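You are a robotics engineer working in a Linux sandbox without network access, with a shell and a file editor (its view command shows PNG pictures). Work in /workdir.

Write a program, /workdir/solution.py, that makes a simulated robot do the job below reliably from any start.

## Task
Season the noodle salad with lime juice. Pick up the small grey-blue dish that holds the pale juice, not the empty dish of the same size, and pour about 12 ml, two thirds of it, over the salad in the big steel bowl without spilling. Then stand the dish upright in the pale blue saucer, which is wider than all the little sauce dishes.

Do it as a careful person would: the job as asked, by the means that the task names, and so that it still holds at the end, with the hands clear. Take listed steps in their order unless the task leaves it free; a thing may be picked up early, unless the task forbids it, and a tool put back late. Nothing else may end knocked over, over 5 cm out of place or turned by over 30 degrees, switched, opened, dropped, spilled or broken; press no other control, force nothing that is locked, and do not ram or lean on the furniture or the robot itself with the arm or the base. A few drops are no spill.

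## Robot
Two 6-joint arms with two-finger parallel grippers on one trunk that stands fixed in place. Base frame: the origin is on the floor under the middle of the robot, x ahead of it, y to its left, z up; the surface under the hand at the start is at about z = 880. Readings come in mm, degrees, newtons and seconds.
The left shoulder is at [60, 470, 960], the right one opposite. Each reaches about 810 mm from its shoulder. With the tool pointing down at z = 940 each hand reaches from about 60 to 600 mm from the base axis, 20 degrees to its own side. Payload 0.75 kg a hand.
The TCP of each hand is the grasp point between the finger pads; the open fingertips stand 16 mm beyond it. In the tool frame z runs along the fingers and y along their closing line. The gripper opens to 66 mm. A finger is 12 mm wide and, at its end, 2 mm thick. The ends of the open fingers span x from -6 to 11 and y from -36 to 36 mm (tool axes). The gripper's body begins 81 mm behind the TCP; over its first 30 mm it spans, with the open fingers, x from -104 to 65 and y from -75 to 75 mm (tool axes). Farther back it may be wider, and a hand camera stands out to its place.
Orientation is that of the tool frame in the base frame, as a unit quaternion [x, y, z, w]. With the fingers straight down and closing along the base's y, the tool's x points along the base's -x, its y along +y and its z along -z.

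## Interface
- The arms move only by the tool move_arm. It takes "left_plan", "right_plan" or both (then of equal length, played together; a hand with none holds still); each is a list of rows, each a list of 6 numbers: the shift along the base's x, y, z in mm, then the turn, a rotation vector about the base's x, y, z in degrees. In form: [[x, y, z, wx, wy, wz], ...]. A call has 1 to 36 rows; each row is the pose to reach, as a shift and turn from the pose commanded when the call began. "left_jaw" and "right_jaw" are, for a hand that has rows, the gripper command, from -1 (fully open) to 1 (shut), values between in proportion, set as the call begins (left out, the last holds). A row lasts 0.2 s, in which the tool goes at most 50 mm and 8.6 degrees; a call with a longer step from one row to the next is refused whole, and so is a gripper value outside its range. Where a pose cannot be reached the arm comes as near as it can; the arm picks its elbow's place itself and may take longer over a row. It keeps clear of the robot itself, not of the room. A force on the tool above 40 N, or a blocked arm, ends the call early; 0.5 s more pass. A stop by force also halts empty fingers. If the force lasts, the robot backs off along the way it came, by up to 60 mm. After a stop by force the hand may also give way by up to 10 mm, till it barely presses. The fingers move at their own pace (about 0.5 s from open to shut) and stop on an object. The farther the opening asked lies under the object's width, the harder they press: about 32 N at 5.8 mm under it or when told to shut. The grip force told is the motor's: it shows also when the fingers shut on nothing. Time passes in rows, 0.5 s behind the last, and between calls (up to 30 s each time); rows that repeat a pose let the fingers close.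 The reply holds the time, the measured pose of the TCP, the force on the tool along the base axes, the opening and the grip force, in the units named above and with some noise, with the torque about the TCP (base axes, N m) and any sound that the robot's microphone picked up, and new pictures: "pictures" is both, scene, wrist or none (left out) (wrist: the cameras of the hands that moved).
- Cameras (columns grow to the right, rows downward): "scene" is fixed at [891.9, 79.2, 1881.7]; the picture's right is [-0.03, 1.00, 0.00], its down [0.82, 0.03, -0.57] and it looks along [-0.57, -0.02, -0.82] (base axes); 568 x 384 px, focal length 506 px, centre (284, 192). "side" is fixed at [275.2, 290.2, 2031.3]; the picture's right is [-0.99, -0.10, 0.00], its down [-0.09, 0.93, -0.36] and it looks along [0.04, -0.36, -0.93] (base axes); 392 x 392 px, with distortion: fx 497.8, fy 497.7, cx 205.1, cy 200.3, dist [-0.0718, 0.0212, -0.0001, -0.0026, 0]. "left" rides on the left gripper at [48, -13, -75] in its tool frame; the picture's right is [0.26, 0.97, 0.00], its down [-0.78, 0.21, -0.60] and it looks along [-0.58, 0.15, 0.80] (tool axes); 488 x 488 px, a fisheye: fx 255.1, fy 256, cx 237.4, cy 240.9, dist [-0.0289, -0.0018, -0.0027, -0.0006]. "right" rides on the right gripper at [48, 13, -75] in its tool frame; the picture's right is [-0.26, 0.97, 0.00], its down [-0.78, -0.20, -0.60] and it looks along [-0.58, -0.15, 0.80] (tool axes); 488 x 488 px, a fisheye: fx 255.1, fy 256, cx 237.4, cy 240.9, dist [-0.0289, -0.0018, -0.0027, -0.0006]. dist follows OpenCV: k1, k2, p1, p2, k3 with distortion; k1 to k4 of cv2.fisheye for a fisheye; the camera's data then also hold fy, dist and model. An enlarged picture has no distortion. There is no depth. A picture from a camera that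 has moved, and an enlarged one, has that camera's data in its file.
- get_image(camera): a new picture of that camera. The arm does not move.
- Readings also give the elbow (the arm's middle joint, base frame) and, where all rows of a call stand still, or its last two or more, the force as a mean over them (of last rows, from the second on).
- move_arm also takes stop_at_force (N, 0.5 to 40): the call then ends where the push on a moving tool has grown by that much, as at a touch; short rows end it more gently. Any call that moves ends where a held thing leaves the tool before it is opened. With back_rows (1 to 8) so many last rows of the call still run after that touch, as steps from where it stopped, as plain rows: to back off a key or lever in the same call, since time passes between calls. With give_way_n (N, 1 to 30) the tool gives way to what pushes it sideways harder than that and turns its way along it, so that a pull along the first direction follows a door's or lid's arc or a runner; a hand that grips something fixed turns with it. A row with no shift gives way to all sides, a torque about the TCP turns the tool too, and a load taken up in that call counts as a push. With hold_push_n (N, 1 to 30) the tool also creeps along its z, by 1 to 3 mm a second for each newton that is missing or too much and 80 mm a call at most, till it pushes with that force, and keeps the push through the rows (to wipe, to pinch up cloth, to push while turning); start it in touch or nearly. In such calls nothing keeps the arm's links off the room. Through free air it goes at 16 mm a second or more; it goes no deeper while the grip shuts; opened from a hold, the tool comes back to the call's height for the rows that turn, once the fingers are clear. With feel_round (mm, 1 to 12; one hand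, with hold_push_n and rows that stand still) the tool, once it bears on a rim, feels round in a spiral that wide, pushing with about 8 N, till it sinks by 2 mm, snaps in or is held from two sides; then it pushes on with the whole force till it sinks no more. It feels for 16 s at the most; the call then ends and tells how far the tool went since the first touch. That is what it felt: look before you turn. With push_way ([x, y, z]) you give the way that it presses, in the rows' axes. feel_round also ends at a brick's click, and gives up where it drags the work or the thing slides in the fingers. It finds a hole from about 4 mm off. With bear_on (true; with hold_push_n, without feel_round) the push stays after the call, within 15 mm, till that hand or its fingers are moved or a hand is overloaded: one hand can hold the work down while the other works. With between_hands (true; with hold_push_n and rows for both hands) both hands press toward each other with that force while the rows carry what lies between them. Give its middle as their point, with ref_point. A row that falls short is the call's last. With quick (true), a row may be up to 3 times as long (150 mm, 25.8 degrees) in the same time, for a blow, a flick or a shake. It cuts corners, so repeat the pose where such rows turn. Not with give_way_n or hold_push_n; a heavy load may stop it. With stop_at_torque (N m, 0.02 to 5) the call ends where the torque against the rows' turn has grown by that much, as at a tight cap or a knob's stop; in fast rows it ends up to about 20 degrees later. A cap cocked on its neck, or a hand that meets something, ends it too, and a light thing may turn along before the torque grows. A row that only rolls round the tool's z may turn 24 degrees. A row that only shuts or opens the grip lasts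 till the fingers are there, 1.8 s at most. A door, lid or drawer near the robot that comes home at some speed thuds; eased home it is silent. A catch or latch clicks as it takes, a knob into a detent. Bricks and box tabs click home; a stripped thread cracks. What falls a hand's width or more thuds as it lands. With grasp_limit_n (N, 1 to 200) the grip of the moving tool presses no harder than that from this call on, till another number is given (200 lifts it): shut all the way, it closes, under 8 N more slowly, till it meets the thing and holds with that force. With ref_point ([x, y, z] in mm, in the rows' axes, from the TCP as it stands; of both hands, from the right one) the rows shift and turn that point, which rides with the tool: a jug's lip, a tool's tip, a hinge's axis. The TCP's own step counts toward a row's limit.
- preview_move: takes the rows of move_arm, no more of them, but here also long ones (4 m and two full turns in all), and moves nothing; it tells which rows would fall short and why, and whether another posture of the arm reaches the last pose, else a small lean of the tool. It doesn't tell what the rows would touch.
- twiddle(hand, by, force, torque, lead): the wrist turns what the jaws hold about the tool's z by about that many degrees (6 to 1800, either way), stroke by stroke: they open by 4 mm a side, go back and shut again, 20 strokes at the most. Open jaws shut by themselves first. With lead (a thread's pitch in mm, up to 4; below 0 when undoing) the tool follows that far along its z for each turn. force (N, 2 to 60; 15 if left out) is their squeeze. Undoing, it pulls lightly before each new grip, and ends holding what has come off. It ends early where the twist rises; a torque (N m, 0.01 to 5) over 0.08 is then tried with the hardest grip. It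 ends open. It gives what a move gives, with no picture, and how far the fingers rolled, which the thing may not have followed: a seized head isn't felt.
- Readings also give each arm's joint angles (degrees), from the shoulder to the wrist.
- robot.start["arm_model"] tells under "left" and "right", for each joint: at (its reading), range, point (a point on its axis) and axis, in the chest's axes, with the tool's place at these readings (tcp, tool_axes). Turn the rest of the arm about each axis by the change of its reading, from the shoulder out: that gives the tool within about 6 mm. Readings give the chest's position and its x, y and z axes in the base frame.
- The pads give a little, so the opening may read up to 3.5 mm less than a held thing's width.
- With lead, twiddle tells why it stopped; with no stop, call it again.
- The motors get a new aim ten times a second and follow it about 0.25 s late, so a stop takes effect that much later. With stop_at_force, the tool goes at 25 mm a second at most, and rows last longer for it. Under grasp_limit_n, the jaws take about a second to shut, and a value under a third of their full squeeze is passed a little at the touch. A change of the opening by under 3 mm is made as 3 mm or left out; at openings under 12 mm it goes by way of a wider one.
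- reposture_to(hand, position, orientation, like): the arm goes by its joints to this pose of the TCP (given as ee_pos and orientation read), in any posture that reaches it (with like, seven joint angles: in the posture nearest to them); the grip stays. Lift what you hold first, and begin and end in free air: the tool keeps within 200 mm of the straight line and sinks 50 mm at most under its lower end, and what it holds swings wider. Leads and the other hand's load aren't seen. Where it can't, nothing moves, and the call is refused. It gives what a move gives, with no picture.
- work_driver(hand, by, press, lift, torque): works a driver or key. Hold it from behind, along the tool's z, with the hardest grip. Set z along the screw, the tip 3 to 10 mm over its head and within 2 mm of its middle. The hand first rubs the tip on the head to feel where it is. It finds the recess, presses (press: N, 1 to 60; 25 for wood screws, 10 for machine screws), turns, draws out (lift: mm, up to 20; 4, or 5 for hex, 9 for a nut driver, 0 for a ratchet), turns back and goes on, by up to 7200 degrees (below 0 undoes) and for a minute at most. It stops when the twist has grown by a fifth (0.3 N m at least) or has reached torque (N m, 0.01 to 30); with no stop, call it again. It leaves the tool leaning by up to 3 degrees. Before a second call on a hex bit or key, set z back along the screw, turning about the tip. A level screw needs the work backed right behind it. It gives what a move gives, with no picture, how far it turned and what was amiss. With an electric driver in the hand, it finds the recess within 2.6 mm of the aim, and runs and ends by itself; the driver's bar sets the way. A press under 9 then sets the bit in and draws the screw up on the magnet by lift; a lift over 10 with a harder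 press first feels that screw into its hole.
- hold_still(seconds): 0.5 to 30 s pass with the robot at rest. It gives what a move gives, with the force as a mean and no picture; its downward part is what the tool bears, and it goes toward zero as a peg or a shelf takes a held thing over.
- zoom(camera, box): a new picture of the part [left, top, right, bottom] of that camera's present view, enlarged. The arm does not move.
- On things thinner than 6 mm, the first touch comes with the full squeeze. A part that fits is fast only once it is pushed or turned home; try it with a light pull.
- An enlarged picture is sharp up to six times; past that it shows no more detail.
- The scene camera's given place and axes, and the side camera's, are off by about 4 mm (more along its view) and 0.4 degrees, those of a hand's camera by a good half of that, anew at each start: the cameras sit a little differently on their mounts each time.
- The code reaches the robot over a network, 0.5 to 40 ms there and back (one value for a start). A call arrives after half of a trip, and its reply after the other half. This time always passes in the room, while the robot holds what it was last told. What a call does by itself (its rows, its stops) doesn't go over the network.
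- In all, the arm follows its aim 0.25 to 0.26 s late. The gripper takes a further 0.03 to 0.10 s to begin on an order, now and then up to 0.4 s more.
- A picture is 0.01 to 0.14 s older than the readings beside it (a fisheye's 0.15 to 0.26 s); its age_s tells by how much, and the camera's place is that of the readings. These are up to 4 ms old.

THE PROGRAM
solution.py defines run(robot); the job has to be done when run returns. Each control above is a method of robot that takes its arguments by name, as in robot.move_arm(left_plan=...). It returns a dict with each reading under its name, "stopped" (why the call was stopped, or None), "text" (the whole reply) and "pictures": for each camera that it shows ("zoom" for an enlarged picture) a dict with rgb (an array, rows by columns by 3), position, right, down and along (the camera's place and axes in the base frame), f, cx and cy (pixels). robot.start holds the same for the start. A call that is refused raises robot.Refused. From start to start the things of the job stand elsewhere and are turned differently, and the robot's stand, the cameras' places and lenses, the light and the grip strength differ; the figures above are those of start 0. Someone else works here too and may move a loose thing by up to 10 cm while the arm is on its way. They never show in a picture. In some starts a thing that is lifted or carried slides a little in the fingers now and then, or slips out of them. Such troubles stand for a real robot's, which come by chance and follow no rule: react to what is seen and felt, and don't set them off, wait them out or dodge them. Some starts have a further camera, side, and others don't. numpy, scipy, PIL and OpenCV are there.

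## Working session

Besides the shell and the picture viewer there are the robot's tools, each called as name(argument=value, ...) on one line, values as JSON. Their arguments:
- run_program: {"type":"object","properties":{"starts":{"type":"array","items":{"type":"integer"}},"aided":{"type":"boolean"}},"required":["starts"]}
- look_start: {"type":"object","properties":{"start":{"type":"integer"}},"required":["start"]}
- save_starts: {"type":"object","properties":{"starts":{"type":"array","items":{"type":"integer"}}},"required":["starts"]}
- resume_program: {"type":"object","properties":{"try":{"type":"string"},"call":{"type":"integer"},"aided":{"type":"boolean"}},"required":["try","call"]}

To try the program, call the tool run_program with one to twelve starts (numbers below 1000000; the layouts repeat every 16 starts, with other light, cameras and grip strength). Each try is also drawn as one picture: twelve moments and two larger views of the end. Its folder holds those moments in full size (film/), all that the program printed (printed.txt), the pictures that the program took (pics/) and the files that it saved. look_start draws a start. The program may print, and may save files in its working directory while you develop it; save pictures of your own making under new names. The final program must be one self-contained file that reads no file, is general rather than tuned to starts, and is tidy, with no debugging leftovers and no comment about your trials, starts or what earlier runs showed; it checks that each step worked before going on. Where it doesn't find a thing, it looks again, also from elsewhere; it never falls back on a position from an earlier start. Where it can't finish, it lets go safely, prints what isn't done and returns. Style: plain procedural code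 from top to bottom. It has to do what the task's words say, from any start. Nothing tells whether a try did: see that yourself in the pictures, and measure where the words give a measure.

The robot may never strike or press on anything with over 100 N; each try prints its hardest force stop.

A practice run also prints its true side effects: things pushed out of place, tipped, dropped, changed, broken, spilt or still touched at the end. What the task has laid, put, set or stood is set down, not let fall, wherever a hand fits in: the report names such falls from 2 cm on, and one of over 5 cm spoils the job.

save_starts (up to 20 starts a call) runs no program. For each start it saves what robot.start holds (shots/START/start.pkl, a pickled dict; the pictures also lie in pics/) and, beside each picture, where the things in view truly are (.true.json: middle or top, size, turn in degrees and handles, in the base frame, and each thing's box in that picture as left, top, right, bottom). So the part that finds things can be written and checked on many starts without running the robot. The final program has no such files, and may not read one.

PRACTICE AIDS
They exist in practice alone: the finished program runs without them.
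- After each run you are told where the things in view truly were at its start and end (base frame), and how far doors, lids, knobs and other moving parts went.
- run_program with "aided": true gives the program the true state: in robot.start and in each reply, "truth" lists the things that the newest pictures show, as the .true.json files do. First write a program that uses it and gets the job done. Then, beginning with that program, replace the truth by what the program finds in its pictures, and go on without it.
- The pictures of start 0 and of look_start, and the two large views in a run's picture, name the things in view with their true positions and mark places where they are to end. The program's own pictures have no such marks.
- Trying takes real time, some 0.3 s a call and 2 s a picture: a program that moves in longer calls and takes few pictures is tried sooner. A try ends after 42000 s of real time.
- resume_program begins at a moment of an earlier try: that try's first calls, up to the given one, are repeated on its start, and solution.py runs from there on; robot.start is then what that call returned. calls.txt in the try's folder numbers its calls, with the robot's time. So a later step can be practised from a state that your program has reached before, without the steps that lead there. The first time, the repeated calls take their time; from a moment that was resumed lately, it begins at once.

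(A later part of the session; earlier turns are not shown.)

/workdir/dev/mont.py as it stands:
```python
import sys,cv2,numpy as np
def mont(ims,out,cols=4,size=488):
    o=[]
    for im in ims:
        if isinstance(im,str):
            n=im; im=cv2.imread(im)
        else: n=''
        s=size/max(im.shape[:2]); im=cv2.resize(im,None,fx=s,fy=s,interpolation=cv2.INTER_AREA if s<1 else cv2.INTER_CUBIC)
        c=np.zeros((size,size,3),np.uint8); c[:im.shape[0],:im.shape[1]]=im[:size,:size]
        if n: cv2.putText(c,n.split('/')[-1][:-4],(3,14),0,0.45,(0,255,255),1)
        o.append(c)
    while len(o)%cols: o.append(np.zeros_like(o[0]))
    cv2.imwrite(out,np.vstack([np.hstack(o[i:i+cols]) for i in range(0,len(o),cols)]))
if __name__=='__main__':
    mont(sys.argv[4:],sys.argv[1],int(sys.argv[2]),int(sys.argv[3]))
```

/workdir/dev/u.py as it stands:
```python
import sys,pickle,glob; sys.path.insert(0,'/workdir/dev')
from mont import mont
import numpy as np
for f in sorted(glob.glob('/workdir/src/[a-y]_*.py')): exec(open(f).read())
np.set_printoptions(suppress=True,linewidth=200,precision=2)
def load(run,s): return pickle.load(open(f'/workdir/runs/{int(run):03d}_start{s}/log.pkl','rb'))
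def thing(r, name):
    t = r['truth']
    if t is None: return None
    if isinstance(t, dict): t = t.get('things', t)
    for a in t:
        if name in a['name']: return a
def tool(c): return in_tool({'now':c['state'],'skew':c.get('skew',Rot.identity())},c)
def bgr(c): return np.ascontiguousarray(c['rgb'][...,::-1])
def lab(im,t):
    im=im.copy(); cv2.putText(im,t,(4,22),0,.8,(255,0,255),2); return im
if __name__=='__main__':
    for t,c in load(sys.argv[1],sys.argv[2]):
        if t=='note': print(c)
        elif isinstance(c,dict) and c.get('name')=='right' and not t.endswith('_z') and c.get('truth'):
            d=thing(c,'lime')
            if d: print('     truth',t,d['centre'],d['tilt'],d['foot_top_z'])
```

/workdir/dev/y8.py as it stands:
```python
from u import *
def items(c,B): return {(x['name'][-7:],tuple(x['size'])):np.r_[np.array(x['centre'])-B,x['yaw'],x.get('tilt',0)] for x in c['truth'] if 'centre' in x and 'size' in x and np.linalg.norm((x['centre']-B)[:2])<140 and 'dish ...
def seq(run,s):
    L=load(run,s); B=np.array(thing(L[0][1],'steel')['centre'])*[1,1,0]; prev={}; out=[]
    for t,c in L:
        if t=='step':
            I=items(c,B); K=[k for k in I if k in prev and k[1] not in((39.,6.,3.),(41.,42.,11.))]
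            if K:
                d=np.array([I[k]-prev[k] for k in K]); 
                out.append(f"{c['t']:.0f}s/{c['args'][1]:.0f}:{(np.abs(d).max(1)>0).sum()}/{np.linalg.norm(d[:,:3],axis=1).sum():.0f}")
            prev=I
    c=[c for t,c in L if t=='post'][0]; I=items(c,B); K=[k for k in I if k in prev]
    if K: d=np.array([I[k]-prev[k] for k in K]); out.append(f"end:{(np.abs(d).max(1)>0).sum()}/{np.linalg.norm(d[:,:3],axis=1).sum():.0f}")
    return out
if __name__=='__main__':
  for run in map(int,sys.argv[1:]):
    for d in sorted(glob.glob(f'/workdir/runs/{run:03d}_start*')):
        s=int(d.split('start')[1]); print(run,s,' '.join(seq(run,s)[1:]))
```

run_program(starts=[115,121,116,119,154,133,136,173,134,172,174,162], aided=true)

```text
start 115: the program ran to its end; ended at 143 s after 219 calls; force stops 0; side effects: none; picture: runs/031_start115/film.png
truly, at the start (base frame, mm): grey-blue dish of lime juice middle [419.0, -222.0, 893.0], turned 57.0 degrees; big steel salad bowl middle [360.0, 20.0, 929.0], turned -90.0 degrees; saucer top [555.0, -269.0, 884.0], turned -90.0 degrees; slice of tomato middle [307.0, -58.0, 926.0], turned -90.0 degrees; strip of chilli middle [285.0, -26.0, 918.0], turned -78.0 degrees; slice of tomato middle [313.0, -32.0, 914.0], turned -92.0 degrees; strip of chilli middle [369.0, -59.0, 909.0], turned -73.0 degrees; pinch of chopped herbs middle [328.0, -43.0, 903.0], turned -90.0 degrees; slice of tomato middle [335.0, -21.0, 917.0], turned -91.0 degrees; pinch of chopped herbs middle [366.0, -46.0, 903.0], turned -90.0 degrees; pinch of chopped herbs middle [304.0, -24.0, 903.0], turned -90.0 degrees; pinch of chopped herbs middle [345.0, -20.0, 903.0], turned -91.0 degrees; strip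 of chilli middle [370.0, -14.0, 913.0], turned -83.0 degrees; strip of chilli middle [391.0, -6.0, 922.0], turned -90.0 degrees; slice of tomato middle [285.0, 24.0, 921.0], turned -80.0 degrees; pinch of chopped herbs middle [402.0, -38.0, 903.0], turned -90.0 degrees
truly, at the end (base frame, mm): grey-blue dish of lime juice middle [560.0, -268.0, 898.0], turned -17.0 degrees; big steel salad bowl middle [360.0, 20.0, 929.0], turned -90.0 degrees; saucer top [555.0, -269.0, 884.0], turned -90.0 degrees; slice of tomato middle [317.0, -54.0, 915.0], turned -82.0 degrees; slice of tomato middle [325.0, -17.0, 918.0], turned -97.0 degrees; slice of tomato middle [315.0, -24.0, 911.0], turned -85.0 degrees; pinch of chopped herbs middle [359.0, -27.0, 913.0], turned -159.0 degrees; strip of chilli middle [367.0, -56.0, 913.0], turned -37.0 degrees; strip of chilli middle [291.0, -26.0, 911.0], turned -41.0 degrees; pinch of chopped herbs middle [332.0, -40.0, 903.0], turned -92.0 degrees; pinch of chopped herbs middle [369.0, -47.0, 903.0], turned -90.0 degrees; pinch of chopped herbs middle [304.0, -25.0, 903.0], turned -88.0 degrees; crumb of minced pork middle [290.0, -11.0, 910.0], turned 95.0 degrees; pinch of chopped herbs middle [396.0, -27.0, 914.0], turned 130.0 degrees; pinch of chopped herbs middle [380.0, -1.0, 915.0], turned -32.0 degrees; crumb of minced pork middle [286.0, -2.0, 910.0], turned -84.0 degrees
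variant B
Poured about 69%
The dish stands in the saucer.

start 121: the program ran to its end; ended at 141 s after 215 calls; force stops 0; side effects: chilli strip was pushed out of place; tomato slice was pushed out of place; tomato slice was pushed out of place; chilli strip was pushed out of place; herbs was pushed out of place; herbs was pushed out of place; picture: runs/031_start121/film.png
truly, at the start (base frame, mm): grey-blue dish of lime juice middle [422.0, -161.0, 893.0], turned 101.0 degrees; big steel salad bowl middle [360.0, 120.0, 929.0], turned -90.0 degrees; saucer top [555.0, -169.0, 884.0], turned -90.0 degrees; slice of tomato middle [307.0, 42.0, 926.0], turned -90.0 degrees; strip of chilli middle [285.0, 74.0, 918.0], turned -78.0 degrees; crumb of minced pork middle [372.0, 38.0, 914.0], turned -87.0 degrees; crumb of minced pork middle [361.0, 43.0, 911.0], turned -86.0 degrees; slice of tomato middle [313.0, 68.0, 914.0], turned -92.0 degrees; crumb of minced pork middle [352.0, 46.0, 910.0], turned -90.0 degrees; strip of chilli middle [369.0, 41.0, 909.0], turned -73.0 degrees; pinch of chopped herbs middle [328.0, 57.0, 903.0], turned -90.0 degrees; slice of tomato middle [335.0, 79.0, 917.0], turned -91.0 degrees; pinch of chopped herbs middle [366.0, 54.0, 903.0], turned -90.0 degrees; pinch of chopped herbs middle [304.0, 76.0, 903.0], turned -90.0 degrees; pinch of chopped herbs middle [345.0, 80.0, 903.0], turned -91.0 degrees; strip of chilli middle [370.0, 86.0, 913.0], turned -83.0 degrees
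truly, at the end (base frame, mm): grey-blue dish of lime juice middle [555.0, -170.0, 898.0], turned 35.0 degrees; big steel salad bowl middle [360.0, 120.0, 929.0], turned -90.0 degrees; saucer top [553.0, -171.0, 884.0], turned -92.0 degrees; slice of tomato middle [358.0, 31.0, 929.0], turned 127.0 degrees; slice of tomato middle [313.0, 47.0, 917.0], turned -80.0 degrees; pinch of chopped herbs middle [362.0, 87.0, 925.0], turned -47.0 degrees; crumb of minced pork middle [333.0, 49.0, 910.0], turned 42.0 degrees; crumb of minced pork middle [343.0, 60.0, 911.0], turned 7.0 degrees; crumb of minced pork middle [349.0, 54.0, 911.0], turned -102.0 degrees; slice of tomato middle [318.0, 75.0, 911.0], turned -94.0 degrees; strip of chilli middle [365.0, 55.0, 911.0], turned -55.0 degrees; pinch of chopped herbs middle [336.0, 88.0, 911.0], turned -40.0 degrees; pinch of chopped herbs middle [330.0, 58.0, 903.0], turned -91.0 degrees; strip of chilli middle [291.0, 75.0, 912.0], turned -68.0 degrees; pinch of chopped herbs middle [368.0, 58.0, 905.0], turned -90.0 degrees; crumb of minced pork middle [386.0, 57.0, 911.0], turned -104.0 degrees
variant B
Poured about 61%
The dish stands in the saucer.

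start 116: the program ran to its end; ended at 121 s after 167 calls; force stops 0; side effects: none; picture: runs/031_start116/film.png
truly, at the start (base frame, mm): grey-blue dish of lime juice middle [351.0, -346.0, 893.0], turned 131.0 degrees; big steel salad bowl middle [360.0, 20.0, 929.0], turned -90.0 degrees; saucer top [555.0, -269.0, 884.0], turned -90.0 degrees; pale blue saucer middle [555.0, -269.0, 891.0], turned -90.0 degrees; slice of tomato middle [307.0, -58.0, 926.0], turned -90.0 degrees; slice of tomato middle [313.0, -32.0, 914.0], turned -92.0 degrees; pinch of chopped herbs middle [328.0, -43.0, 903.0], turned -90.0 degrees; pinch of chopped herbs middle [366.0, -46.0, 903.0], turned -90.0 degrees
truly, at the end (base frame, mm): grey-blue dish of lime juice middle [557.0, -271.0, 898.0], turned 57.0 degrees; big steel salad bowl middle [360.0, 20.0, 929.0], turned -90.0 degrees; saucer top [555.0, -269.0, 884.0], turned -90.0 degrees; slice of tomato middle [310.0, -56.0, 923.0], turned -85.0 degrees; slice of tomato middle [330.0, -16.0, 922.0], turned -78.0 degrees; slice of tomato middle [315.0, -30.0, 912.0], turned -95.0 degrees; crumb of minced pork middle [368.0, -64.0, 912.0], turned 68.0 degrees; strip of chilli middle [365.0, -57.0, 910.0], turned -70.0 degrees; pinch of chopped herbs middle [328.0, -44.0, 903.0], turned -90.0 degrees; pinch of chopped herbs middle [349.0, -20.0, 909.0], turned -88.0 degrees; strip of chilli middle [289.0, -26.0, 913.0], turned -59.0 degrees; pinch of chopped herbs middle [367.0, -46.0, 903.0], turned -91.0 degrees; pinch of chopped herbs middle [304.0, -25.0, 903.0], turned -89.0 degrees; strip of chilli middle [373.0, -16.0, 909.0], turned -78.0 degrees; crumb of minced pork middle [391.0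, -36.0, 911.0], turned -25.0 degrees; strip of chilli middle [395.0, -7.0, 921.0], turned -89.0 degrees
variant F
Poured about 63%
The dish stands in the saucer.

start 119: the program ran to its end; ended at 119 s after 168 calls; force stops 0; side effects: tomato slice was pushed out of place; chilli strip was pushed out of place; herbs was pushed out of place; picture: runs/031_start119/film.png
truly, at the start (base frame, mm): grey-blue dish of lime juice middle [300.0, -156.0, 893.0], turned 78.0 degrees; big steel salad bowl middle [360.0, 70.0, 929.0], turned -90.0 degrees; saucer top [555.0, -219.0, 884.0], turned -90.0 degrees; slice of tomato middle [307.0, -8.0, 926.0], turned -90.0 degrees; crumb of minced pork middle [372.0, -12.0, 914.0], turned -87.0 degrees; crumb of minced pork middle [361.0, -7.0, 911.0], turned -86.0 degrees; crumb of minced pork middle [352.0, -4.0, 910.0], turned -90.0 degrees; strip of chilli middle [369.0, -9.0, 909.0], turned -73.0 degrees; slice of tomato middle [313.0, 18.0, 914.0], turned -92.0 degrees; strip of chilli middle [285.0, 24.0, 918.0], turned -78.0 degrees; pinch of chopped herbs middle [328.0, 7.0, 903.0], turned -90.0 degrees; pinch of chopped herbs middle [366.0, 4.0, 903.0], turned -90.0 degrees; crumb of minced pork middle [382.0, 7.0, 911.0], turned -90.0 degrees; slice of tomato middle [335.0, 29.0, 917.0], turned -91.0 degrees; pinch of chopped herbs middle [304.0, 26.0, 903.0], turned -90.0 degrees; pinch of chopped herbs middle [345.0, 30.0, 903.0], turned -91.0 degrees
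truly, at the end (base frame, mm): grey-blue dish of lime juice middle [554.0, -220.0, 898.0], turned 35.0 degrees; big steel salad bowl middle [360.0, 70.0, 929.0], turned -90.0 degrees; saucer top [553.0, -221.0, 884.0], turned -90.0 degrees; slice of tomato middle [313.0, -6.0, 920.0], turned -77.0 degrees; slice of tomato middle [317.0, 21.0, 911.0], turned -92.0 degrees; crumb of minced pork middle [365.0, -2.0, 910.0], turned -128.0 degrees; crumb of minced pork middle [371.0, -2.0, 911.0], turned -105.0 degrees; pinch of chopped herbs middle [374.0, 17.0, 915.0], turned 36.0 degrees; slice of tomato middle [321.0, 55.0, 921.0], turned 152.0 degrees; crumb of minced pork middle [378.0, -12.0, 912.0], turned 58.0 degrees; pinch of chopped herbs middle [330.0, 7.0, 903.0], turned -90.0 degrees; strip of chilli middle [378.0, -4.0, 912.0], turned -12.0 degrees; strip of chilli middle [290.0, 25.0, 912.0], turned -62.0 degrees; pinch of chopped herbs middle [367.0, 4.0, 903.0], turned -90.0 degrees; crumb of minced pork middle [376.0, 34.0, 911.0], turned -152.0 degrees; pinch of chopped herbs middle [305.0, 25.0, 903.0], turned -88.0 degrees
truly, parts that move: top drawer slides from 0 (shut) to 475 (open) mm: 0 at the start, 0 to 0 on the way, 0 at the end
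variant F
Poured about 67%
The dish stands in the saucer.

start 154: the program ran to its end; ended at 111 s after 160 calls; force stops 0; side effects: none; picture: runs/031_start154/film.png
truly, at the start (base frame, mm): grey-blue dish of lime juice middle [286.0, -82.0, 893.0], turned 154.0 degrees; big steel salad bowl middle [360.0, 120.0, 929.0], turned -90.0 degrees; saucer top [555.0, -169.0, 884.0], turned -90.0 degrees; slice of tomato middle [285.0, 124.0, 921.0], turned -80.0 degrees; slice of tomato middle [307.0, 42.0, 926.0], turned -90.0 degrees; strip of chilli middle [285.0, 74.0, 918.0], turned -78.0 degrees; slice of tomato middle [294.0, 125.0, 916.0], turned -90.0 degrees; slice of tomato middle [329.0, 148.0, 919.0], turned -89.0 degrees; slice of tomato middle [335.0, 79.0, 917.0], turned -91.0 degrees; slice of tomato middle [313.0, 68.0, 914.0], turned -92.0 degrees; pinch of chopped herbs middle [283.0, 110.0, 917.0], turned -88.0 degrees; slice of tomato middle [315.0, 119.0, 910.0], turned -90.0 degrees; slice of tomato middle [361.0, 136.0, 918.0], turned -89.0 degrees; pinch of chopped herbs middle [293.0, 156.0, 915.0], turned -91.0 degrees; slice of tomato middle [326.0, 157.0, 911.0], turned -89.0 degrees; pinch of chopped herbs middle [304.0, 76.0, 903.0], turned -90.0 degrees
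truly, at the end (base frame, mm): grey-blue dish of lime juice middle [557.0, -169.0, 898.0], turned 121.0 degrees; big steel salad bowl middle [360.0, 120.0, 929.0], turned -90.0 degrees; saucer top [555.0, -170.0, 884.0], turned -90.0 degrees; slice of tomato middle [314.0, 49.0, 915.0], turned -85.0 degrees; crumb of minced pork middle [353.0, 46.0, 910.0], turned -84.0 degrees; crumb of minced pork middle [361.0, 47.0, 911.0], turned -101.0 degrees; slice of tomato middle [315.0, 78.0, 911.0], turned -88.0 degrees; crumb of minced pork middle [372.0, 40.0, 912.0], turned -89.0 degrees; strip of chilli middle [371.0, 46.0, 913.0], turned -35.0 degrees; slice of tomato middle [328.0, 111.0, 921.0], turned 139.0 degrees; pinch of chopped herbs middle [353.0, 79.0, 910.0], turned 174.0 degrees; pinch of chopped herbs middle [331.0, 60.0, 903.0], turned -101.0 degrees; strip of chilli middle [289.0, 79.0, 910.0], turned -46.0 degrees; strip of chilli middle [391.0, 70.0, 915.0], turned -88.0 degrees; pinch of chopped herbs middle [368.0, 52.0, 903.0], turned -91.0 degrees; pinch of chopped herbs middle [304.0, 78.0, 903.0], turned -93.0 degrees
variant F
Poured about 75%
The dish stands in the saucer.

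start 133: the program ran to its end; ended at 146 s after 207 calls; force stops 0; side effects: none; picture: runs/031_start133/film.png
truly, at the start (base frame, mm): grey-blue dish of lime juice middle [335.0, -281.0, 893.0], turned -12.0 degrees; big steel salad bowl middle [360.0, 20.0, 929.0], turned -90.0 degrees; saucer top [555.0, -269.0, 884.0], turned -90.0 degrees; slice of tomato middle [307.0, -58.0, 926.0], turned -90.0 degrees; crumb of minced pork middle [372.0, -62.0, 914.0], turned -87.0 degrees; crumb of minced pork middle [361.0, -57.0, 911.0], turned -86.0 degrees; strip of chilli middle [369.0, -59.0, 909.0], turned -73.0 degrees; crumb of minced pork middle [352.0, -54.0, 910.0], turned -90.0 degrees; slice of tomato middle [313.0, -32.0, 914.0], turned -92.0 degrees; pinch of chopped herbs middle [328.0, -43.0, 903.0], turned -90.0 degrees; strip of chilli middle [285.0, -26.0, 918.0], turned -78.0 degrees; crumb of minced pork middle [382.0, -43.0, 911.0], turned -90.0 degrees; pinch of chopped herbs middle [366.0, -46.0, 903.0], turned -90.0 degrees; slice of tomato middle [335.0, -21.0, 917.0], turned -91.0 degrees; pale blue saucer middle [555.0, -269.0, 891.0], turned -90.0 degrees; pinch of chopped herbs middle [304.0, -24.0, 903.0], turned -90.0 degrees
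truly, at the end (base frame, mm): grey-blue dish of lime juice middle [554.0, -272.0, 898.0], turned -87.0 degrees; big steel salad bowl middle [360.0, 20.0, 929.0], turned -90.0 degrees; saucer top [554.0, -270.0, 884.0], turned -90.0 degrees; slice of tomato middle [321.0, -58.0, 917.0], turned -77.0 degrees; slice of tomato middle [331.0, -30.0, 919.0], turned -113.0 degrees; slice of tomato middle [349.0, -5.0, 921.0], turned -5.0 degrees; crumb of minced pork middle [356.0, -53.0, 910.0], turned -34.0 degrees; slice of tomato middle [315.0, -27.0, 911.0], turned -93.0 degrees; crumb of minced pork middle [365.0, -49.0, 910.0], turned -107.0 degrees; crumb of minced pork middle [373.0, -60.0, 911.0], turned -78.0 degrees; strip of chilli middle [370.0, -56.0, 910.0], turned 93.0 degrees; pinch of chopped herbs middle [331.0, -45.0, 902.0], turned -86.0 degrees; crumb of minced pork middle [382.0, -47.0, 911.0], turned -53.0 degrees; strip of chilli middle [290.0, -23.0, 911.0], turned -41.0 degrees; pinch of chopped herbs middle [369.0, -47.0, 903.0], turned -89.0 degrees; strip of chilli middle [375.0, -21.0, 910.0], turned -60.0 degrees
truly, parts that move: top drawer slides from 0 (shut) to 475 (open) mm: 0 at the start, 0 to 0 on the way, 0 at the end
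variant P2
Poured about 69%
The dish stands in the saucer.

start 136: the program ran to its end; ended at 136 s after 207 calls; force stops 0; side effects: none; picture: runs/031_start136/film.png
truly, at the start (base frame, mm): grey-blue dish of lime juice middle [394.0, -148.0, 893.0], turned 19.0 degrees; big steel salad bowl middle [360.0, 70.0, 929.0], turned -90.0 degrees; saucer top [555.0, -219.0, 884.0], turned -90.0 degrees; slice of tomato middle [307.0, -8.0, 926.0], turned -90.0 degrees; crumb of minced pork middle [372.0, -12.0, 914.0], turned -87.0 degrees; strip of chilli middle [369.0, -9.0, 909.0], turned -73.0 degrees; slice of tomato middle [313.0, 18.0, 914.0], turned -92.0 degrees; strip of chilli middle [285.0, 24.0, 918.0], turned -78.0 degrees; pinch of chopped herbs middle [328.0, 7.0, 903.0], turned -90.0 degrees; pinch of chopped herbs middle [366.0, 4.0, 903.0], turned -90.0 degrees; slice of tomato middle [335.0, 29.0, 917.0], turned -91.0 degrees; pinch of chopped herbs middle [304.0, 26.0, 903.0], turned -90.0 degrees; pinch of chopped herbs middle [345.0, 30.0, 903.0], turned -91.0 degrees; strip of chilli middle [370.0, 36.0, 913.0], turned -83.0 degrees; pinch of chopped herbs middle [402.0, 12.0, 903.0], turned -90.0 degrees; crumb of minced pork middle [289.0, 47.0, 910.0], turned -89.0 degrees
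truly, at the end (base frame, mm): grey-blue dish of lime juice middle [553.0, -220.0, 898.0], turned -45.0 degrees; big steel salad bowl middle [360.0, 70.0, 929.0], turned -90.0 degrees; saucer top [553.0, -220.0, 884.0], turned -91.0 degrees; slice of tomato middle [312.0, -5.0, 920.0], turned -80.0 degrees; slice of tomato middle [324.0, 21.0, 921.0], turned -124.0 degrees; slice of tomato middle [317.0, 22.0, 911.0], turned -94.0 degrees; pinch of chopped herbs middle [351.0, 28.0, 914.0], turned -110.0 degrees; pinch of chopped herbs middle [368.0, 3.0, 912.0], turned 74.0 degrees; pinch of chopped herbs middle [329.0, 7.0, 902.0], turned -91.0 degrees; strip of chilli middle [289.0, 27.0, 911.0], turned -58.0 degrees; strip of chilli middle [360.0, -7.0, 906.0], turned -88.0 degrees; pinch of chopped herbs middle [305.0, 26.0, 902.0], turned -91.0 degrees; crumb of minced pork middle [292.0, 42.0, 909.0], turned 163.0 degrees; slice of tomato middle [329.0, 59.0, 911.0], turned -106.0 degrees; crumb of minced pork middle [284.0, 48.0, 910.0], turned -119.0 degrees; crumb of minced pork middle [371.0, 4.0, 900.0], turned -51.0 degrees
truly, parts that move: top drawer slides from 0 (shut) to 475 (open) mm: 0 at the start, 0 to 0 on the way, 0 at the end
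variant P2
Poured about 61%
The dish stands in the saucer.

start 173: the program ran to its end; ended at 144 s after 207 calls; force stops 0; side effects: none; picture: runs/031_start173/film.png
truly, at the start (base frame, mm): grey-blue dish of lime juice middle [432.0, -116.0, 893.0], turned 44.0 degrees; big steel salad bowl middle [360.0, 120.0, 929.0], turned -90.0 degrees; saucer top [555.0, -169.0, 884.0], turned -90.0 degrees; slice of tomato middle [307.0, 42.0, 926.0], turned -90.0 degrees; strip of chilli middle [285.0, 74.0, 918.0], turned -78.0 degrees; slice of tomato middle [313.0, 68.0, 914.0], turned -92.0 degrees; strip of chilli middle [369.0, 41.0, 909.0], turned -73.0 degrees; pinch of chopped herbs middle [328.0, 57.0, 903.0], turned -90.0 degrees; slice of tomato middle [335.0, 79.0, 917.0], turned -91.0 degrees; pinch of chopped herbs middle [366.0, 54.0, 903.0], turned -90.0 degrees; pinch of chopped herbs middle [304.0, 76.0, 903.0], turned -90.0 degrees; pinch of chopped herbs middle [345.0, 80.0, 903.0], turned -91.0 degrees; strip of chilli middle [370.0, 86.0, 913.0], turned -83.0 degrees; slice of tomato middle [285.0, 124.0, 921.0], turned -80.0 degrees; pinch of chopped herbs middle [283.0, 110.0, 917.0], turned -88.0 degrees; pinch of chopped herbs middle [402.0, 62.0, 903.0], turned -90.0 degrees
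truly, at the end (base frame, mm): grey-blue dish of lime juice middle [555.0, -168.0, 898.0], turned -32.0 degrees; big steel salad bowl middle [360.0, 120.0, 929.0], turned -90.0 degrees; saucer top [555.0, -169.0, 884.0], turned -90.0 degrees; slice of tomato middle [322.0, 44.0, 916.0], turned -78.0 degrees; pinch of chopped herbs middle [352.0, 72.0, 916.0], turned -31.0 degrees; crumb of minced pork middle [349.0, 51.0, 910.0], turned -74.0 degrees; slice of tomato middle [317.0, 87.0, 918.0], turned -52.0 degrees; slice of tomato middle [316.0, 74.0, 911.0], turned -86.0 degrees; strip of chilli middle [369.0, 45.0, 910.0], turned -69.0 degrees; crumb of minced pork middle [375.0, 51.0, 912.0], turned -143.0 degrees; pinch of chopped herbs middle [335.0, 59.0, 903.0], turned -89.0 degrees; slice of tomato middle [359.0, 95.0, 912.0], turned -59.0 degrees; strip of chilli middle [289.0, 81.0, 912.0], turned -74.0 degrees; pinch of chopped herbs middle [372.0, 53.0, 903.0], turned -88.0 degrees; pinch of chopped herbs middle [306.0, 77.0, 903.0], turned -88.0 degrees; crumb of minced pork middle [292.0, 100.0, 910.0], turned -95.0 degrees
variant P2
Poured about 62%
The dish stands in the saucer.

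start 134: the program ran to its end; ended at 147 s after 225 calls; force stops 0; side effects: none; picture: runs/031_start134/film.png
truly, at the start (base frame, mm): grey-blue dish of lime juice middle [321.0, -335.0, 893.0], turned -172.0 degrees; big steel salad bowl middle [360.0, 20.0, 929.0], turned -90.0 degrees; saucer top [555.0, -269.0, 884.0], turned -90.0 degrees; slice of tomato middle [307.0, -58.0, 926.0], turned -90.0 degrees; crumb of minced pork middle [372.0, -62.0, 914.0], turned -87.0 degrees; crumb of minced pork middle [361.0, -57.0, 911.0], turned -86.0 degrees; strip of chilli middle [369.0, -59.0, 909.0], turned -73.0 degrees; crumb of minced pork middle [352.0, -54.0, 910.0], turned -90.0 degrees; slice of tomato middle [313.0, -32.0, 914.0], turned -92.0 degrees; strip of chilli middle [285.0, -26.0, 918.0], turned -78.0 degrees; pinch of chopped herbs middle [328.0, -43.0, 903.0], turned -90.0 degrees; crumb of minced pork middle [382.0, -43.0, 911.0], turned -90.0 degrees; pinch of chopped herbs middle [366.0, -46.0, 903.0], turned -90.0 degrees; slice of tomato middle [335.0, -21.0, 917.0], turned -91.0 degrees; pinch of chopped herbs middle [304.0, -24.0, 903.0], turned -90.0 degrees; pinch of chopped herbs middle [402.0, -38.0, 903.0], turned -90.0 degrees
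truly, at the end (base frame, mm): grey-blue dish of lime juice middle [554.0, -270.0, 898.0], turned 128.0 degrees; big steel salad bowl middle [360.0, 20.0, 929.0], turned -90.0 degrees; saucer top [552.0, -271.0, 884.0], turned -91.0 degrees; slice of tomato middle [310.0, -56.0, 922.0], turned -82.0 degrees; crumb of minced pork middle [354.0, -54.0, 910.0], turned -77.0 degrees; slice of tomato middle [340.0, -18.0, 917.0], turned -98.0 degrees; slice of tomato middle [316.0, -30.0, 912.0], turned -96.0 degrees; crumb of minced pork middle [362.0, -53.0, 910.0], turned -110.0 degrees; crumb of minced pork middle [370.0, -61.0, 911.0], turned -83.0 degrees; strip of chilli middle [366.0, -55.0, 911.0], turned -61.0 degrees; pinch of chopped herbs middle [330.0, -44.0, 903.0], turned -89.0 degrees; strip of chilli middle [290.0, -24.0, 912.0], turned -61.0 degrees; pinch of chopped herbs middle [368.0, -46.0, 903.0], turned -90.0 degrees; slice of tomato middle [342.0, 12.0, 919.0], turned -80.0 degrees; crumb of minced pork middle [388.0, -38.0, 911.0], turned -4.0 degrees; strip of chilli middle [376.0, -23.0, 909.0], turned -59.0 degrees
variant P3
Poured about 63%
The dish stands in the saucer.

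start 172: the program ran to its end; ended at 142 s after 223 calls; force stops 0; side effects: none; picture: runs/031_start172/film.png
truly, at the start (base frame, mm): grey-blue dish of lime juice middle [464.0, -142.0, 893.0], turned 178.0 degrees; big steel salad bowl middle [410.0, 70.0, 929.0], turned -90.0 degrees; saucer top [605.0, -219.0, 884.0], turned -90.0 degrees; slice of tomato middle [357.0, -8.0, 926.0], turned -90.0 degrees; strip of chilli middle [335.0, 24.0, 918.0], turned -78.0 degrees; slice of tomato middle [363.0, 18.0, 914.0], turned -92.0 degrees; crumb of minced pork middle [411.0, -8.0, 911.0], turned -86.0 degrees; crumb of minced pork middle [402.0, -4.0, 910.0], turned -90.0 degrees; crumb of minced pork middle [422.0, -12.0, 914.0], turned -87.0 degrees; strip of chilli middle [419.0, -9.0, 909.0], turned -73.0 degrees; pinch of chopped herbs middle [378.0, 7.0, 903.0], turned -90.0 degrees; slice of tomato middle [385.0, 29.0, 917.0], turned -91.0 degrees; pinch of chopped herbs middle [354.0, 26.0, 903.0], turned -90.0 degrees; pinch of chopped herbs middle [416.0, 4.0, 903.0], turned -90.0 degrees; pinch of chopped herbs middle [395.0, 30.0, 903.0], turned -91.0 degrees; slice of tomato middle [335.0, 74.0, 921.0], turned -80.0 degrees
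truly, at the end (base frame, mm): grey-blue dish of lime juice middle [603.0, -220.0, 898.0], turned 103.0 degrees; big steel salad bowl middle [410.0, 70.0, 929.0], turned -90.0 degrees; saucer top [603.0, -221.0, 884.0], turned -90.0 degrees; slice of tomato middle [364.0, -3.0, 917.0], turned -87.0 degrees; slice of tomato middle [375.0, 30.0, 918.0], turned -107.0 degrees; crumb of minced pork middle [403.0, -5.0, 910.0], turned -80.0 degrees; crumb of minced pork middle [411.0, -3.0, 910.0], turned -101.0 degrees; crumb of minced pork middle [426.0, -10.0, 913.0], turned -163.0 degrees; strip of chilli middle [420.0, -5.0, 910.0], turned -61.0 degrees; slice of tomato middle [360.0, 29.0, 911.0], turned -99.0 degrees; pinch of chopped herbs middle [400.0, 25.0, 909.0], turned -93.0 degrees; pinch of chopped herbs middle [379.0, 6.0, 903.0], turned -89.0 degrees; crumb of minced pork middle [429.0, 4.0, 911.0], turned -96.0 degrees; strip of chilli middle [337.0, 28.0, 913.0], turned -64.0 degrees; pinch of chopped herbs middle [419.0, 4.0, 903.0], turned -89.0 degrees; slice of tomato middle [406.0, 53.0, 917.0], turned 18.0 degrees
variant P3
Poured about 61%
The dish stands in the saucer.

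start 174: the program ran to its end; ended at 158 s after 236 calls; force stops 0; side effects: none; picture: runs/031_start174/film.png
truly, at the start (base frame, mm): grey-blue dish of lime juice middle [405.0, -246.0, 893.0], turned -94.0 degrees; big steel salad bowl middle [410.0, 70.0, 929.0], turned -90.0 degrees; saucer top [605.0, -219.0, 884.0], turned -90.0 degrees; slice of tomato middle [357.0, -8.0, 926.0], turned -90.0 degrees; strip of chilli middle [335.0, 24.0, 918.0], turned -78.0 degrees; slice of tomato middle [363.0, 18.0, 914.0], turned -92.0 degrees; strip of chilli middle [419.0, -9.0, 909.0], turned -73.0 degrees; pinch of chopped herbs middle [378.0, 7.0, 903.0], turned -90.0 degrees; slice of tomato middle [385.0, 29.0, 917.0], turned -91.0 degrees; pinch of chopped herbs middle [416.0, 4.0, 903.0], turned -90.0 degrees; pinch of chopped herbs middle [354.0, 26.0, 903.0], turned -90.0 degrees; pinch of chopped herbs middle [395.0, 30.0, 903.0], turned -91.0 degrees; strip of chilli middle [420.0, 36.0, 913.0], turned -83.0 degrees; slice of tomato middle [335.0, 74.0, 921.0], turned -80.0 degrees; pinch of chopped herbs middle [333.0, 60.0, 917.0], turned -88.0 degrees; pinch of chopped herbs middle [452.0, 12.0, 903.0], turned -90.0 degrees
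truly, at the end (base frame, mm): grey-blue dish of lime juice middle [602.0, -222.0, 898.0], turned -158.0 degrees; big steel salad bowl middle [410.0, 70.0, 929.0], turned -90.0 degrees; saucer top [602.0, -222.0, 884.0], turned -92.0 degrees; slice of tomato middle [379.0, 3.0, 910.0], turned -62.0 degrees; slice of tomato middle [368.0, 39.0, 918.0], turned -83.0 degrees; slice of tomato middle [366.0, 34.0, 911.0], turned -77.0 degrees; pinch of chopped herbs middle [380.0, 5.0, 903.0], turned -88.0 degrees; strip of chilli middle [427.0, -8.0, 909.0], turned 91.0 degrees; strip of chilli middle [339.0, 27.0, 912.0], turned -54.0 degrees; pinch of chopped herbs middle [418.0, 4.0, 903.0], turned -87.0 degrees; pinch of chopped herbs middle [355.0, 24.0, 903.0], turned -89.0 degrees; strip of chilli middle [422.0, 30.0, 909.0], turned -81.0 degrees; pinch of chopped herbs middle [396.0, 30.0, 903.0], turned -93.0 degrees; slice of tomato middle [442.0, 9.0, 911.0], turned 116.0 degrees; crumb of minced pork middle [336.0, 40.0, 910.0], turned 111.0 degrees; slice of tomato middle [409.0, 55.0, 912.0], turned 96.0 degrees
variant P3
Poured about 0%
The dish stands in the saucer.

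start 162: the program ran to its end; ended at 145 s after 224 calls; force stops 0; side effects: none; picture: runs/031_start162/film.png
truly, at the start (base frame, mm): grey-blue dish of lime juice middle [396.0, -143.0, 893.0], turned -139.0 degrees; big steel salad bowl middle [410.0, 70.0, 929.0], turned -90.0 degrees; saucer top [605.0, -219.0, 884.0], turned -90.0 degrees; slice of tomato middle [357.0, -8.0, 926.0], turned -90.0 degrees; strip of chilli middle [335.0, 24.0, 918.0], turned -78.0 degrees; slice of tomato middle [363.0, 18.0, 914.0], turned -92.0 degrees; strip of chilli middle [419.0, -9.0, 909.0], turned -73.0 degrees; pinch of chopped herbs middle [378.0, 7.0, 903.0], turned -90.0 degrees; slice of tomato middle [385.0, 29.0, 917.0], turned -91.0 degrees; pinch of chopped herbs middle [416.0, 4.0, 903.0], turned -90.0 degrees; pinch of chopped herbs middle [354.0, 26.0, 903.0], turned -90.0 degrees; crumb of minced pork middle [339.0, 47.0, 910.0], turned -89.0 degrees; pinch of chopped herbs middle [395.0, 30.0, 903.0], turned -91.0 degrees; strip of chilli middle [420.0, 36.0, 913.0], turned -83.0 degrees; slice of tomato middle [335.0, 74.0, 921.0], turned -80.0 degrees; pinch of chopped herbs middle [333.0, 60.0, 917.0], turned -88.0 degrees
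truly, at the end (base frame, mm): grey-blue dish of lime juice middle [604.0, -223.0, 898.0], turned 160.0 degrees; big steel salad bowl middle [410.0, 70.0, 929.0], turned -90.0 degrees; saucer top [602.0, -222.0, 884.0], turned -92.0 degrees; slice of tomato middle [361.0, -5.0, 920.0], turned -82.0 degrees; slice of tomato middle [387.0, 31.0, 918.0], turned -96.0 degrees; crumb of minced pork middle [400.0, -4.0, 910.0], turned -85.0 degrees; slice of tomato middle [367.0, 22.0, 911.0], turned -97.0 degrees; crumb of minced pork middle [422.0, -10.0, 911.0], turned -86.0 degrees; strip of chilli middle [417.0, -5.0, 910.0], turned -65.0 degrees; pinch of chopped herbs middle [379.0, 6.0, 903.0], turned -90.0 degrees; crumb of minced pork middle [432.0, 5.0, 911.0], turned -92.0 degrees; strip of chilli middle [341.0, 24.0, 912.0], turned -61.0 degrees; pinch of chopped herbs middle [416.0, 4.0, 903.0], turned -90.0 degrees; pinch of chopped herbs middle [397.0, 30.0, 903.0], turned -88.0 degrees; pinch of chopped herbs middle [355.0, 25.0, 903.0], turned -88.0 degrees; strip of chilli middle [426.0, 39.0, 909.0], turned -76.0 degrees
variant P3
Poured about 67%
The dish stands in the saucer.
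```

```bash
cd /workdir && cp dev/final_025.py solution.py; ls runs | grep "^03" | tr '\n' ' '; cd dev; python3 y8.py 31 | sed 's/s\//\//g'; python3 y4.py 31 | cut -c1-100
```

```text
031_start115 031_start116 031_start119 031_start121 031_start133 031_start134 031_start136 031_start154 031_start162 031_start172 031_start173 031_start174 31 115 54/19:5/3 56/19:2/1 58/23:4/2 60/23:0/0 62/26:0/0 64/26:6/1 65/26:1/0 67/28:9/14 68/28:9/20 70/30:10/7 72/30:11/40 73/30:11/54 76/33:11/15 77/33:9/17 78/33:7/4 79/33:7/3 82/0:10/11 84/0:1/1 86/0:0/0 88/0:0/0
31 116 49/34:9/27 50/34:3/1 51/34:7/2 55/0:8/7 56/0:7/7 57/0:4/1 58/0:2/0 60/0:0/0 61/0:2/0 62/0:0/0 63/0:0/0 64/0:0/0 65/0:0/0 end:0/0
31 119 47/35:11/13 49/35:10/66 50/35:3/0 54/0:4/0 55/0:0/0 56/0:0/0 57/0:0/0 58/0:0/0 60/0:0/0 61/0:0/0 62/0:0/0 63/0:0/0 64/0:0/0
31 121 53/19:2/1 55/19:0/0 58/23:3/1 59/23:0/0 62/26:6/1 63/26:6/2 64/26:3/0 66/28:11/32 68/28:8/73 70/30:6/32 71/30:3/1 72/30:7/2 75/33:3/1 76/33:2/1 77/33:0/0 78/33:3/1 82/0:5/1 84/0:1/0 85/0:0/0 87/0:0/0 end:1/0
31 133 51/26:7/3 53/26:11/70 54/26:11/53 55/26:2/0 58/0:0/0 60/0:1/0 62/0:0/0 64/0:0/0 66/0:0/0 68/0:0/0 70/0:0/0 74/34:9/13 76/34:10/23 77/34:8/4 78/34:1/1 80/34:1/1 83/0:1/0 85/0:2/1 87/0:0/0 89/0:0/0 90/0:0/0 end:1/1
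31 134 48/24:2/2 50/24:2/1 51/24:1/0 53/0:2/1 55/0:1/0 57/0:0/0 59/0:0/0 63/28:4/0 64/28:11/47 65/28:12/45 68/0:9/24 70/0:2/1 72/0:1/0 74/0:0/0 78/34:4/1 80/34:0/0 81/34:0/0 82/34:2/2 83/34:1/1 86/0:0/0 88/0:0/0 90/0:0/0 92/0:0/0
31 136 45/26:4/3 46/26:1/0 47/26:6/3 48/26:3/3 51/0:2/1 53/0:0/0 55/0:0/0 57/0:0/0 58/0:0/0 60/0:0/0 62/0:0/0 66/34:10/15 68/34:11/56 69/34:12/41 70/34:0/0 71/34:3/2 74/0:1/0 76/0:1/1 78/0:2/2 80/0:0/0 82/0:0/0 end:1/0
31 154 47/34:9/8 48/34:6/1 49/34:12/40 53/0:11/84 54/0:1/0 55/0:1/1 56/0:0/0 57/0:0/0 58/0:0/0 59/0:0/0 60/0:0/0 61/0:0/0 62/0:0/0 end:1/2
31 162 44/24:3/1 46/24:1/1 47/24:0/0 50/0:2/2 52/0:2/1 54/0:0/0 55/0:0/0 59/28:7/9 61/28:10/30 62/28:10/17 65/0:5/5 67/0:0/0 69/0:0/0 70/0:0/0 75/34:7/9 76/34:0/0 78/34:1/1 79/34:0/0 80/34:1/0 83/0:2/0 85/0:2/0 87/0:0/0 89/0:0/0 end:1/1
31 172 46/24:3/1 47/24:2/1 48/24:0/0 51/0:2/0 53/0:1/0 54/0:0/0 56/0:0/0 60/28:11/37 62/28:12/57 62/28:12/15 65/0:11/8 67/0:4/1 69/0:0/0 71/0:0/0 75/34:5/3 77/34:6/2 78/34:6/4 79/34:3/0 80/34:1/0 83/0:2/0 85/0:0/0 87/0:0/0 88/0:0/0 end:1/1
31 173 52/26:8/4 53/26:6/3 54/26:3/3 56/26:2/0 59/0:2/0 61/0:2/2 63/0:1/0 64/0:0/0 66/0:0/0 68/0:0/0 70/0:0/0 75/34:11/75 76/34:12/31 77/34:12/30 78/34:12/15 80/34:2/1 83/0:5/2 85/0:2/1 87/0:2/0 89/0:0/0 91/0:0/0 end:1/1
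31 174 49/24:4/2 50/24:1/1 52/24:2/2 54/0:9/3 57/0:2/2 58/0:0/0 60/0:0/0 65/28:11/12 66/28:9/53 67/28:11/64 70/0:9/18 72/0:1/0 74/0:0/0 76/0:0/0 81/34:5/4 82/34:9/11 84/34:1/1 85/34:10/9 86/34:0/0 89/0:10/18 92/0:10/11 93/0:7/3 95/0:1/0 end:1/5
B 115 n39 sum  301 >25:2 >50:0 42c(10,-34) 26c(31,-26) 21h(22,-36) 19t(-45,-1) 19:0 19:0 23:0 23:0 2
B 121 n30 sum  468 >25:6 >50:2 57h(22,-36) 55t(-25,-41) 49t(29,-13) 46h(-36,-20) 19:0 19:0 23:0 23:0
F 116 n42 sum  160 >25:0 >50:0 14c(21,28) 11p(22,-63) 9c(19,20) 9c(29,45) 34:23 34:24 34:24 0:47 0:4
F 119 n41 sum  238 >25:3 >50:0 34h(-15,-40) 30t(-25,-41) 28p(22,-63) 19c(31,-26) 35:5 35:67 35:67 0:
F 154 n26 sum  198 >25:2 >50:0 33t(-25,-41) 26c(10,-34) 15t(-53,-78) 14c(31,-26) 34:3 34:3 34:39 0:1
P2 133 n42 sum  264 >25:1 >50:0 43t(-45,-1) 19c(31,-26) 17t(-53,-78) 15t(1,16) 26:0 26:63 26:112 26:
P2 136 n38 sum  402 >25:4 >50:1 71c(-4,38) 42c(10,-34) 30t(1,16) 27c(31,-26) 26:0 26:0 26:0 26:0 0:0
P2 173 n29 sum  226 >25:0 >50:0 23t(1,-2) 20t(-25,-41) 18t(-53,-78) 17c(31,-26) 26:0 26:0 26:0 26:0 
P3 134 n44 sum  181 >25:1 >50:0 29t(-45,-1) 12c(10,-34) 9c(31,-26) 8c(19,20) 24:0 24:0 24:0 0:0 0:0 
P3 162 n38 sum  115 >25:0 >50:0 8c(-75,-46) 8c(10,-34) 8t(-53,-78) 7c(31,-26) 24:0 24:0 24:0 0:0 0:0
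P3 172 n36 sum  217 >25:1 >50:0 33t(1,16) 19c(10,-34) 16c(31,-26) 13t(-45,-1) 24:0 24:0 24:0 0:0 0:0
P3 174 n35 sum  375 >25:3 >50:1 83t(1,16) 32t(-31,27) 29t(-53,-78) 24c(31,-26) 24:0 24:0 24:0 0:0 0:
```

save_starts(starts=[171])

```text
shots/171: start.pkl, pics/000_scene.true.json, pics/000_right.true.json, pics/000_left.true.json, pics/000_side.true.json
```

```bash
cd /workdir/dev && cat > t38.py <<'E'
from u import *
d,cam,a,b=sys.argv[1:5]
F=sorted(glob.glob(f'/workdir/runs/{d}/w_{cam}_*.jpg')); print(len(F))
mont([lab(cv2.imread(f),f.split(cam+'_')[1][:-4]) for f in F[int(a):int(b)]],'m.png',4,440)
E
for d in ../runs/031_*; do echo -n "$d $(ls $d/w_side* 2>/dev/null | wc -l); "; done; python3 t38.py 031_start121 scene 4 16
```

```text
../runs/031_start115 21; ../runs/031_start116 14; ../runs/031_start119 14; ../runs/031_start121 21; ../runs/031_start133 22; ../runs/031_start134 24; ../runs/031_start136 22; ../runs/031_start154 14; ../runs/031_start162 24; ../runs/031_start172 24; ../runs/031_start173 22; ../runs/031_start174 24; 21
```

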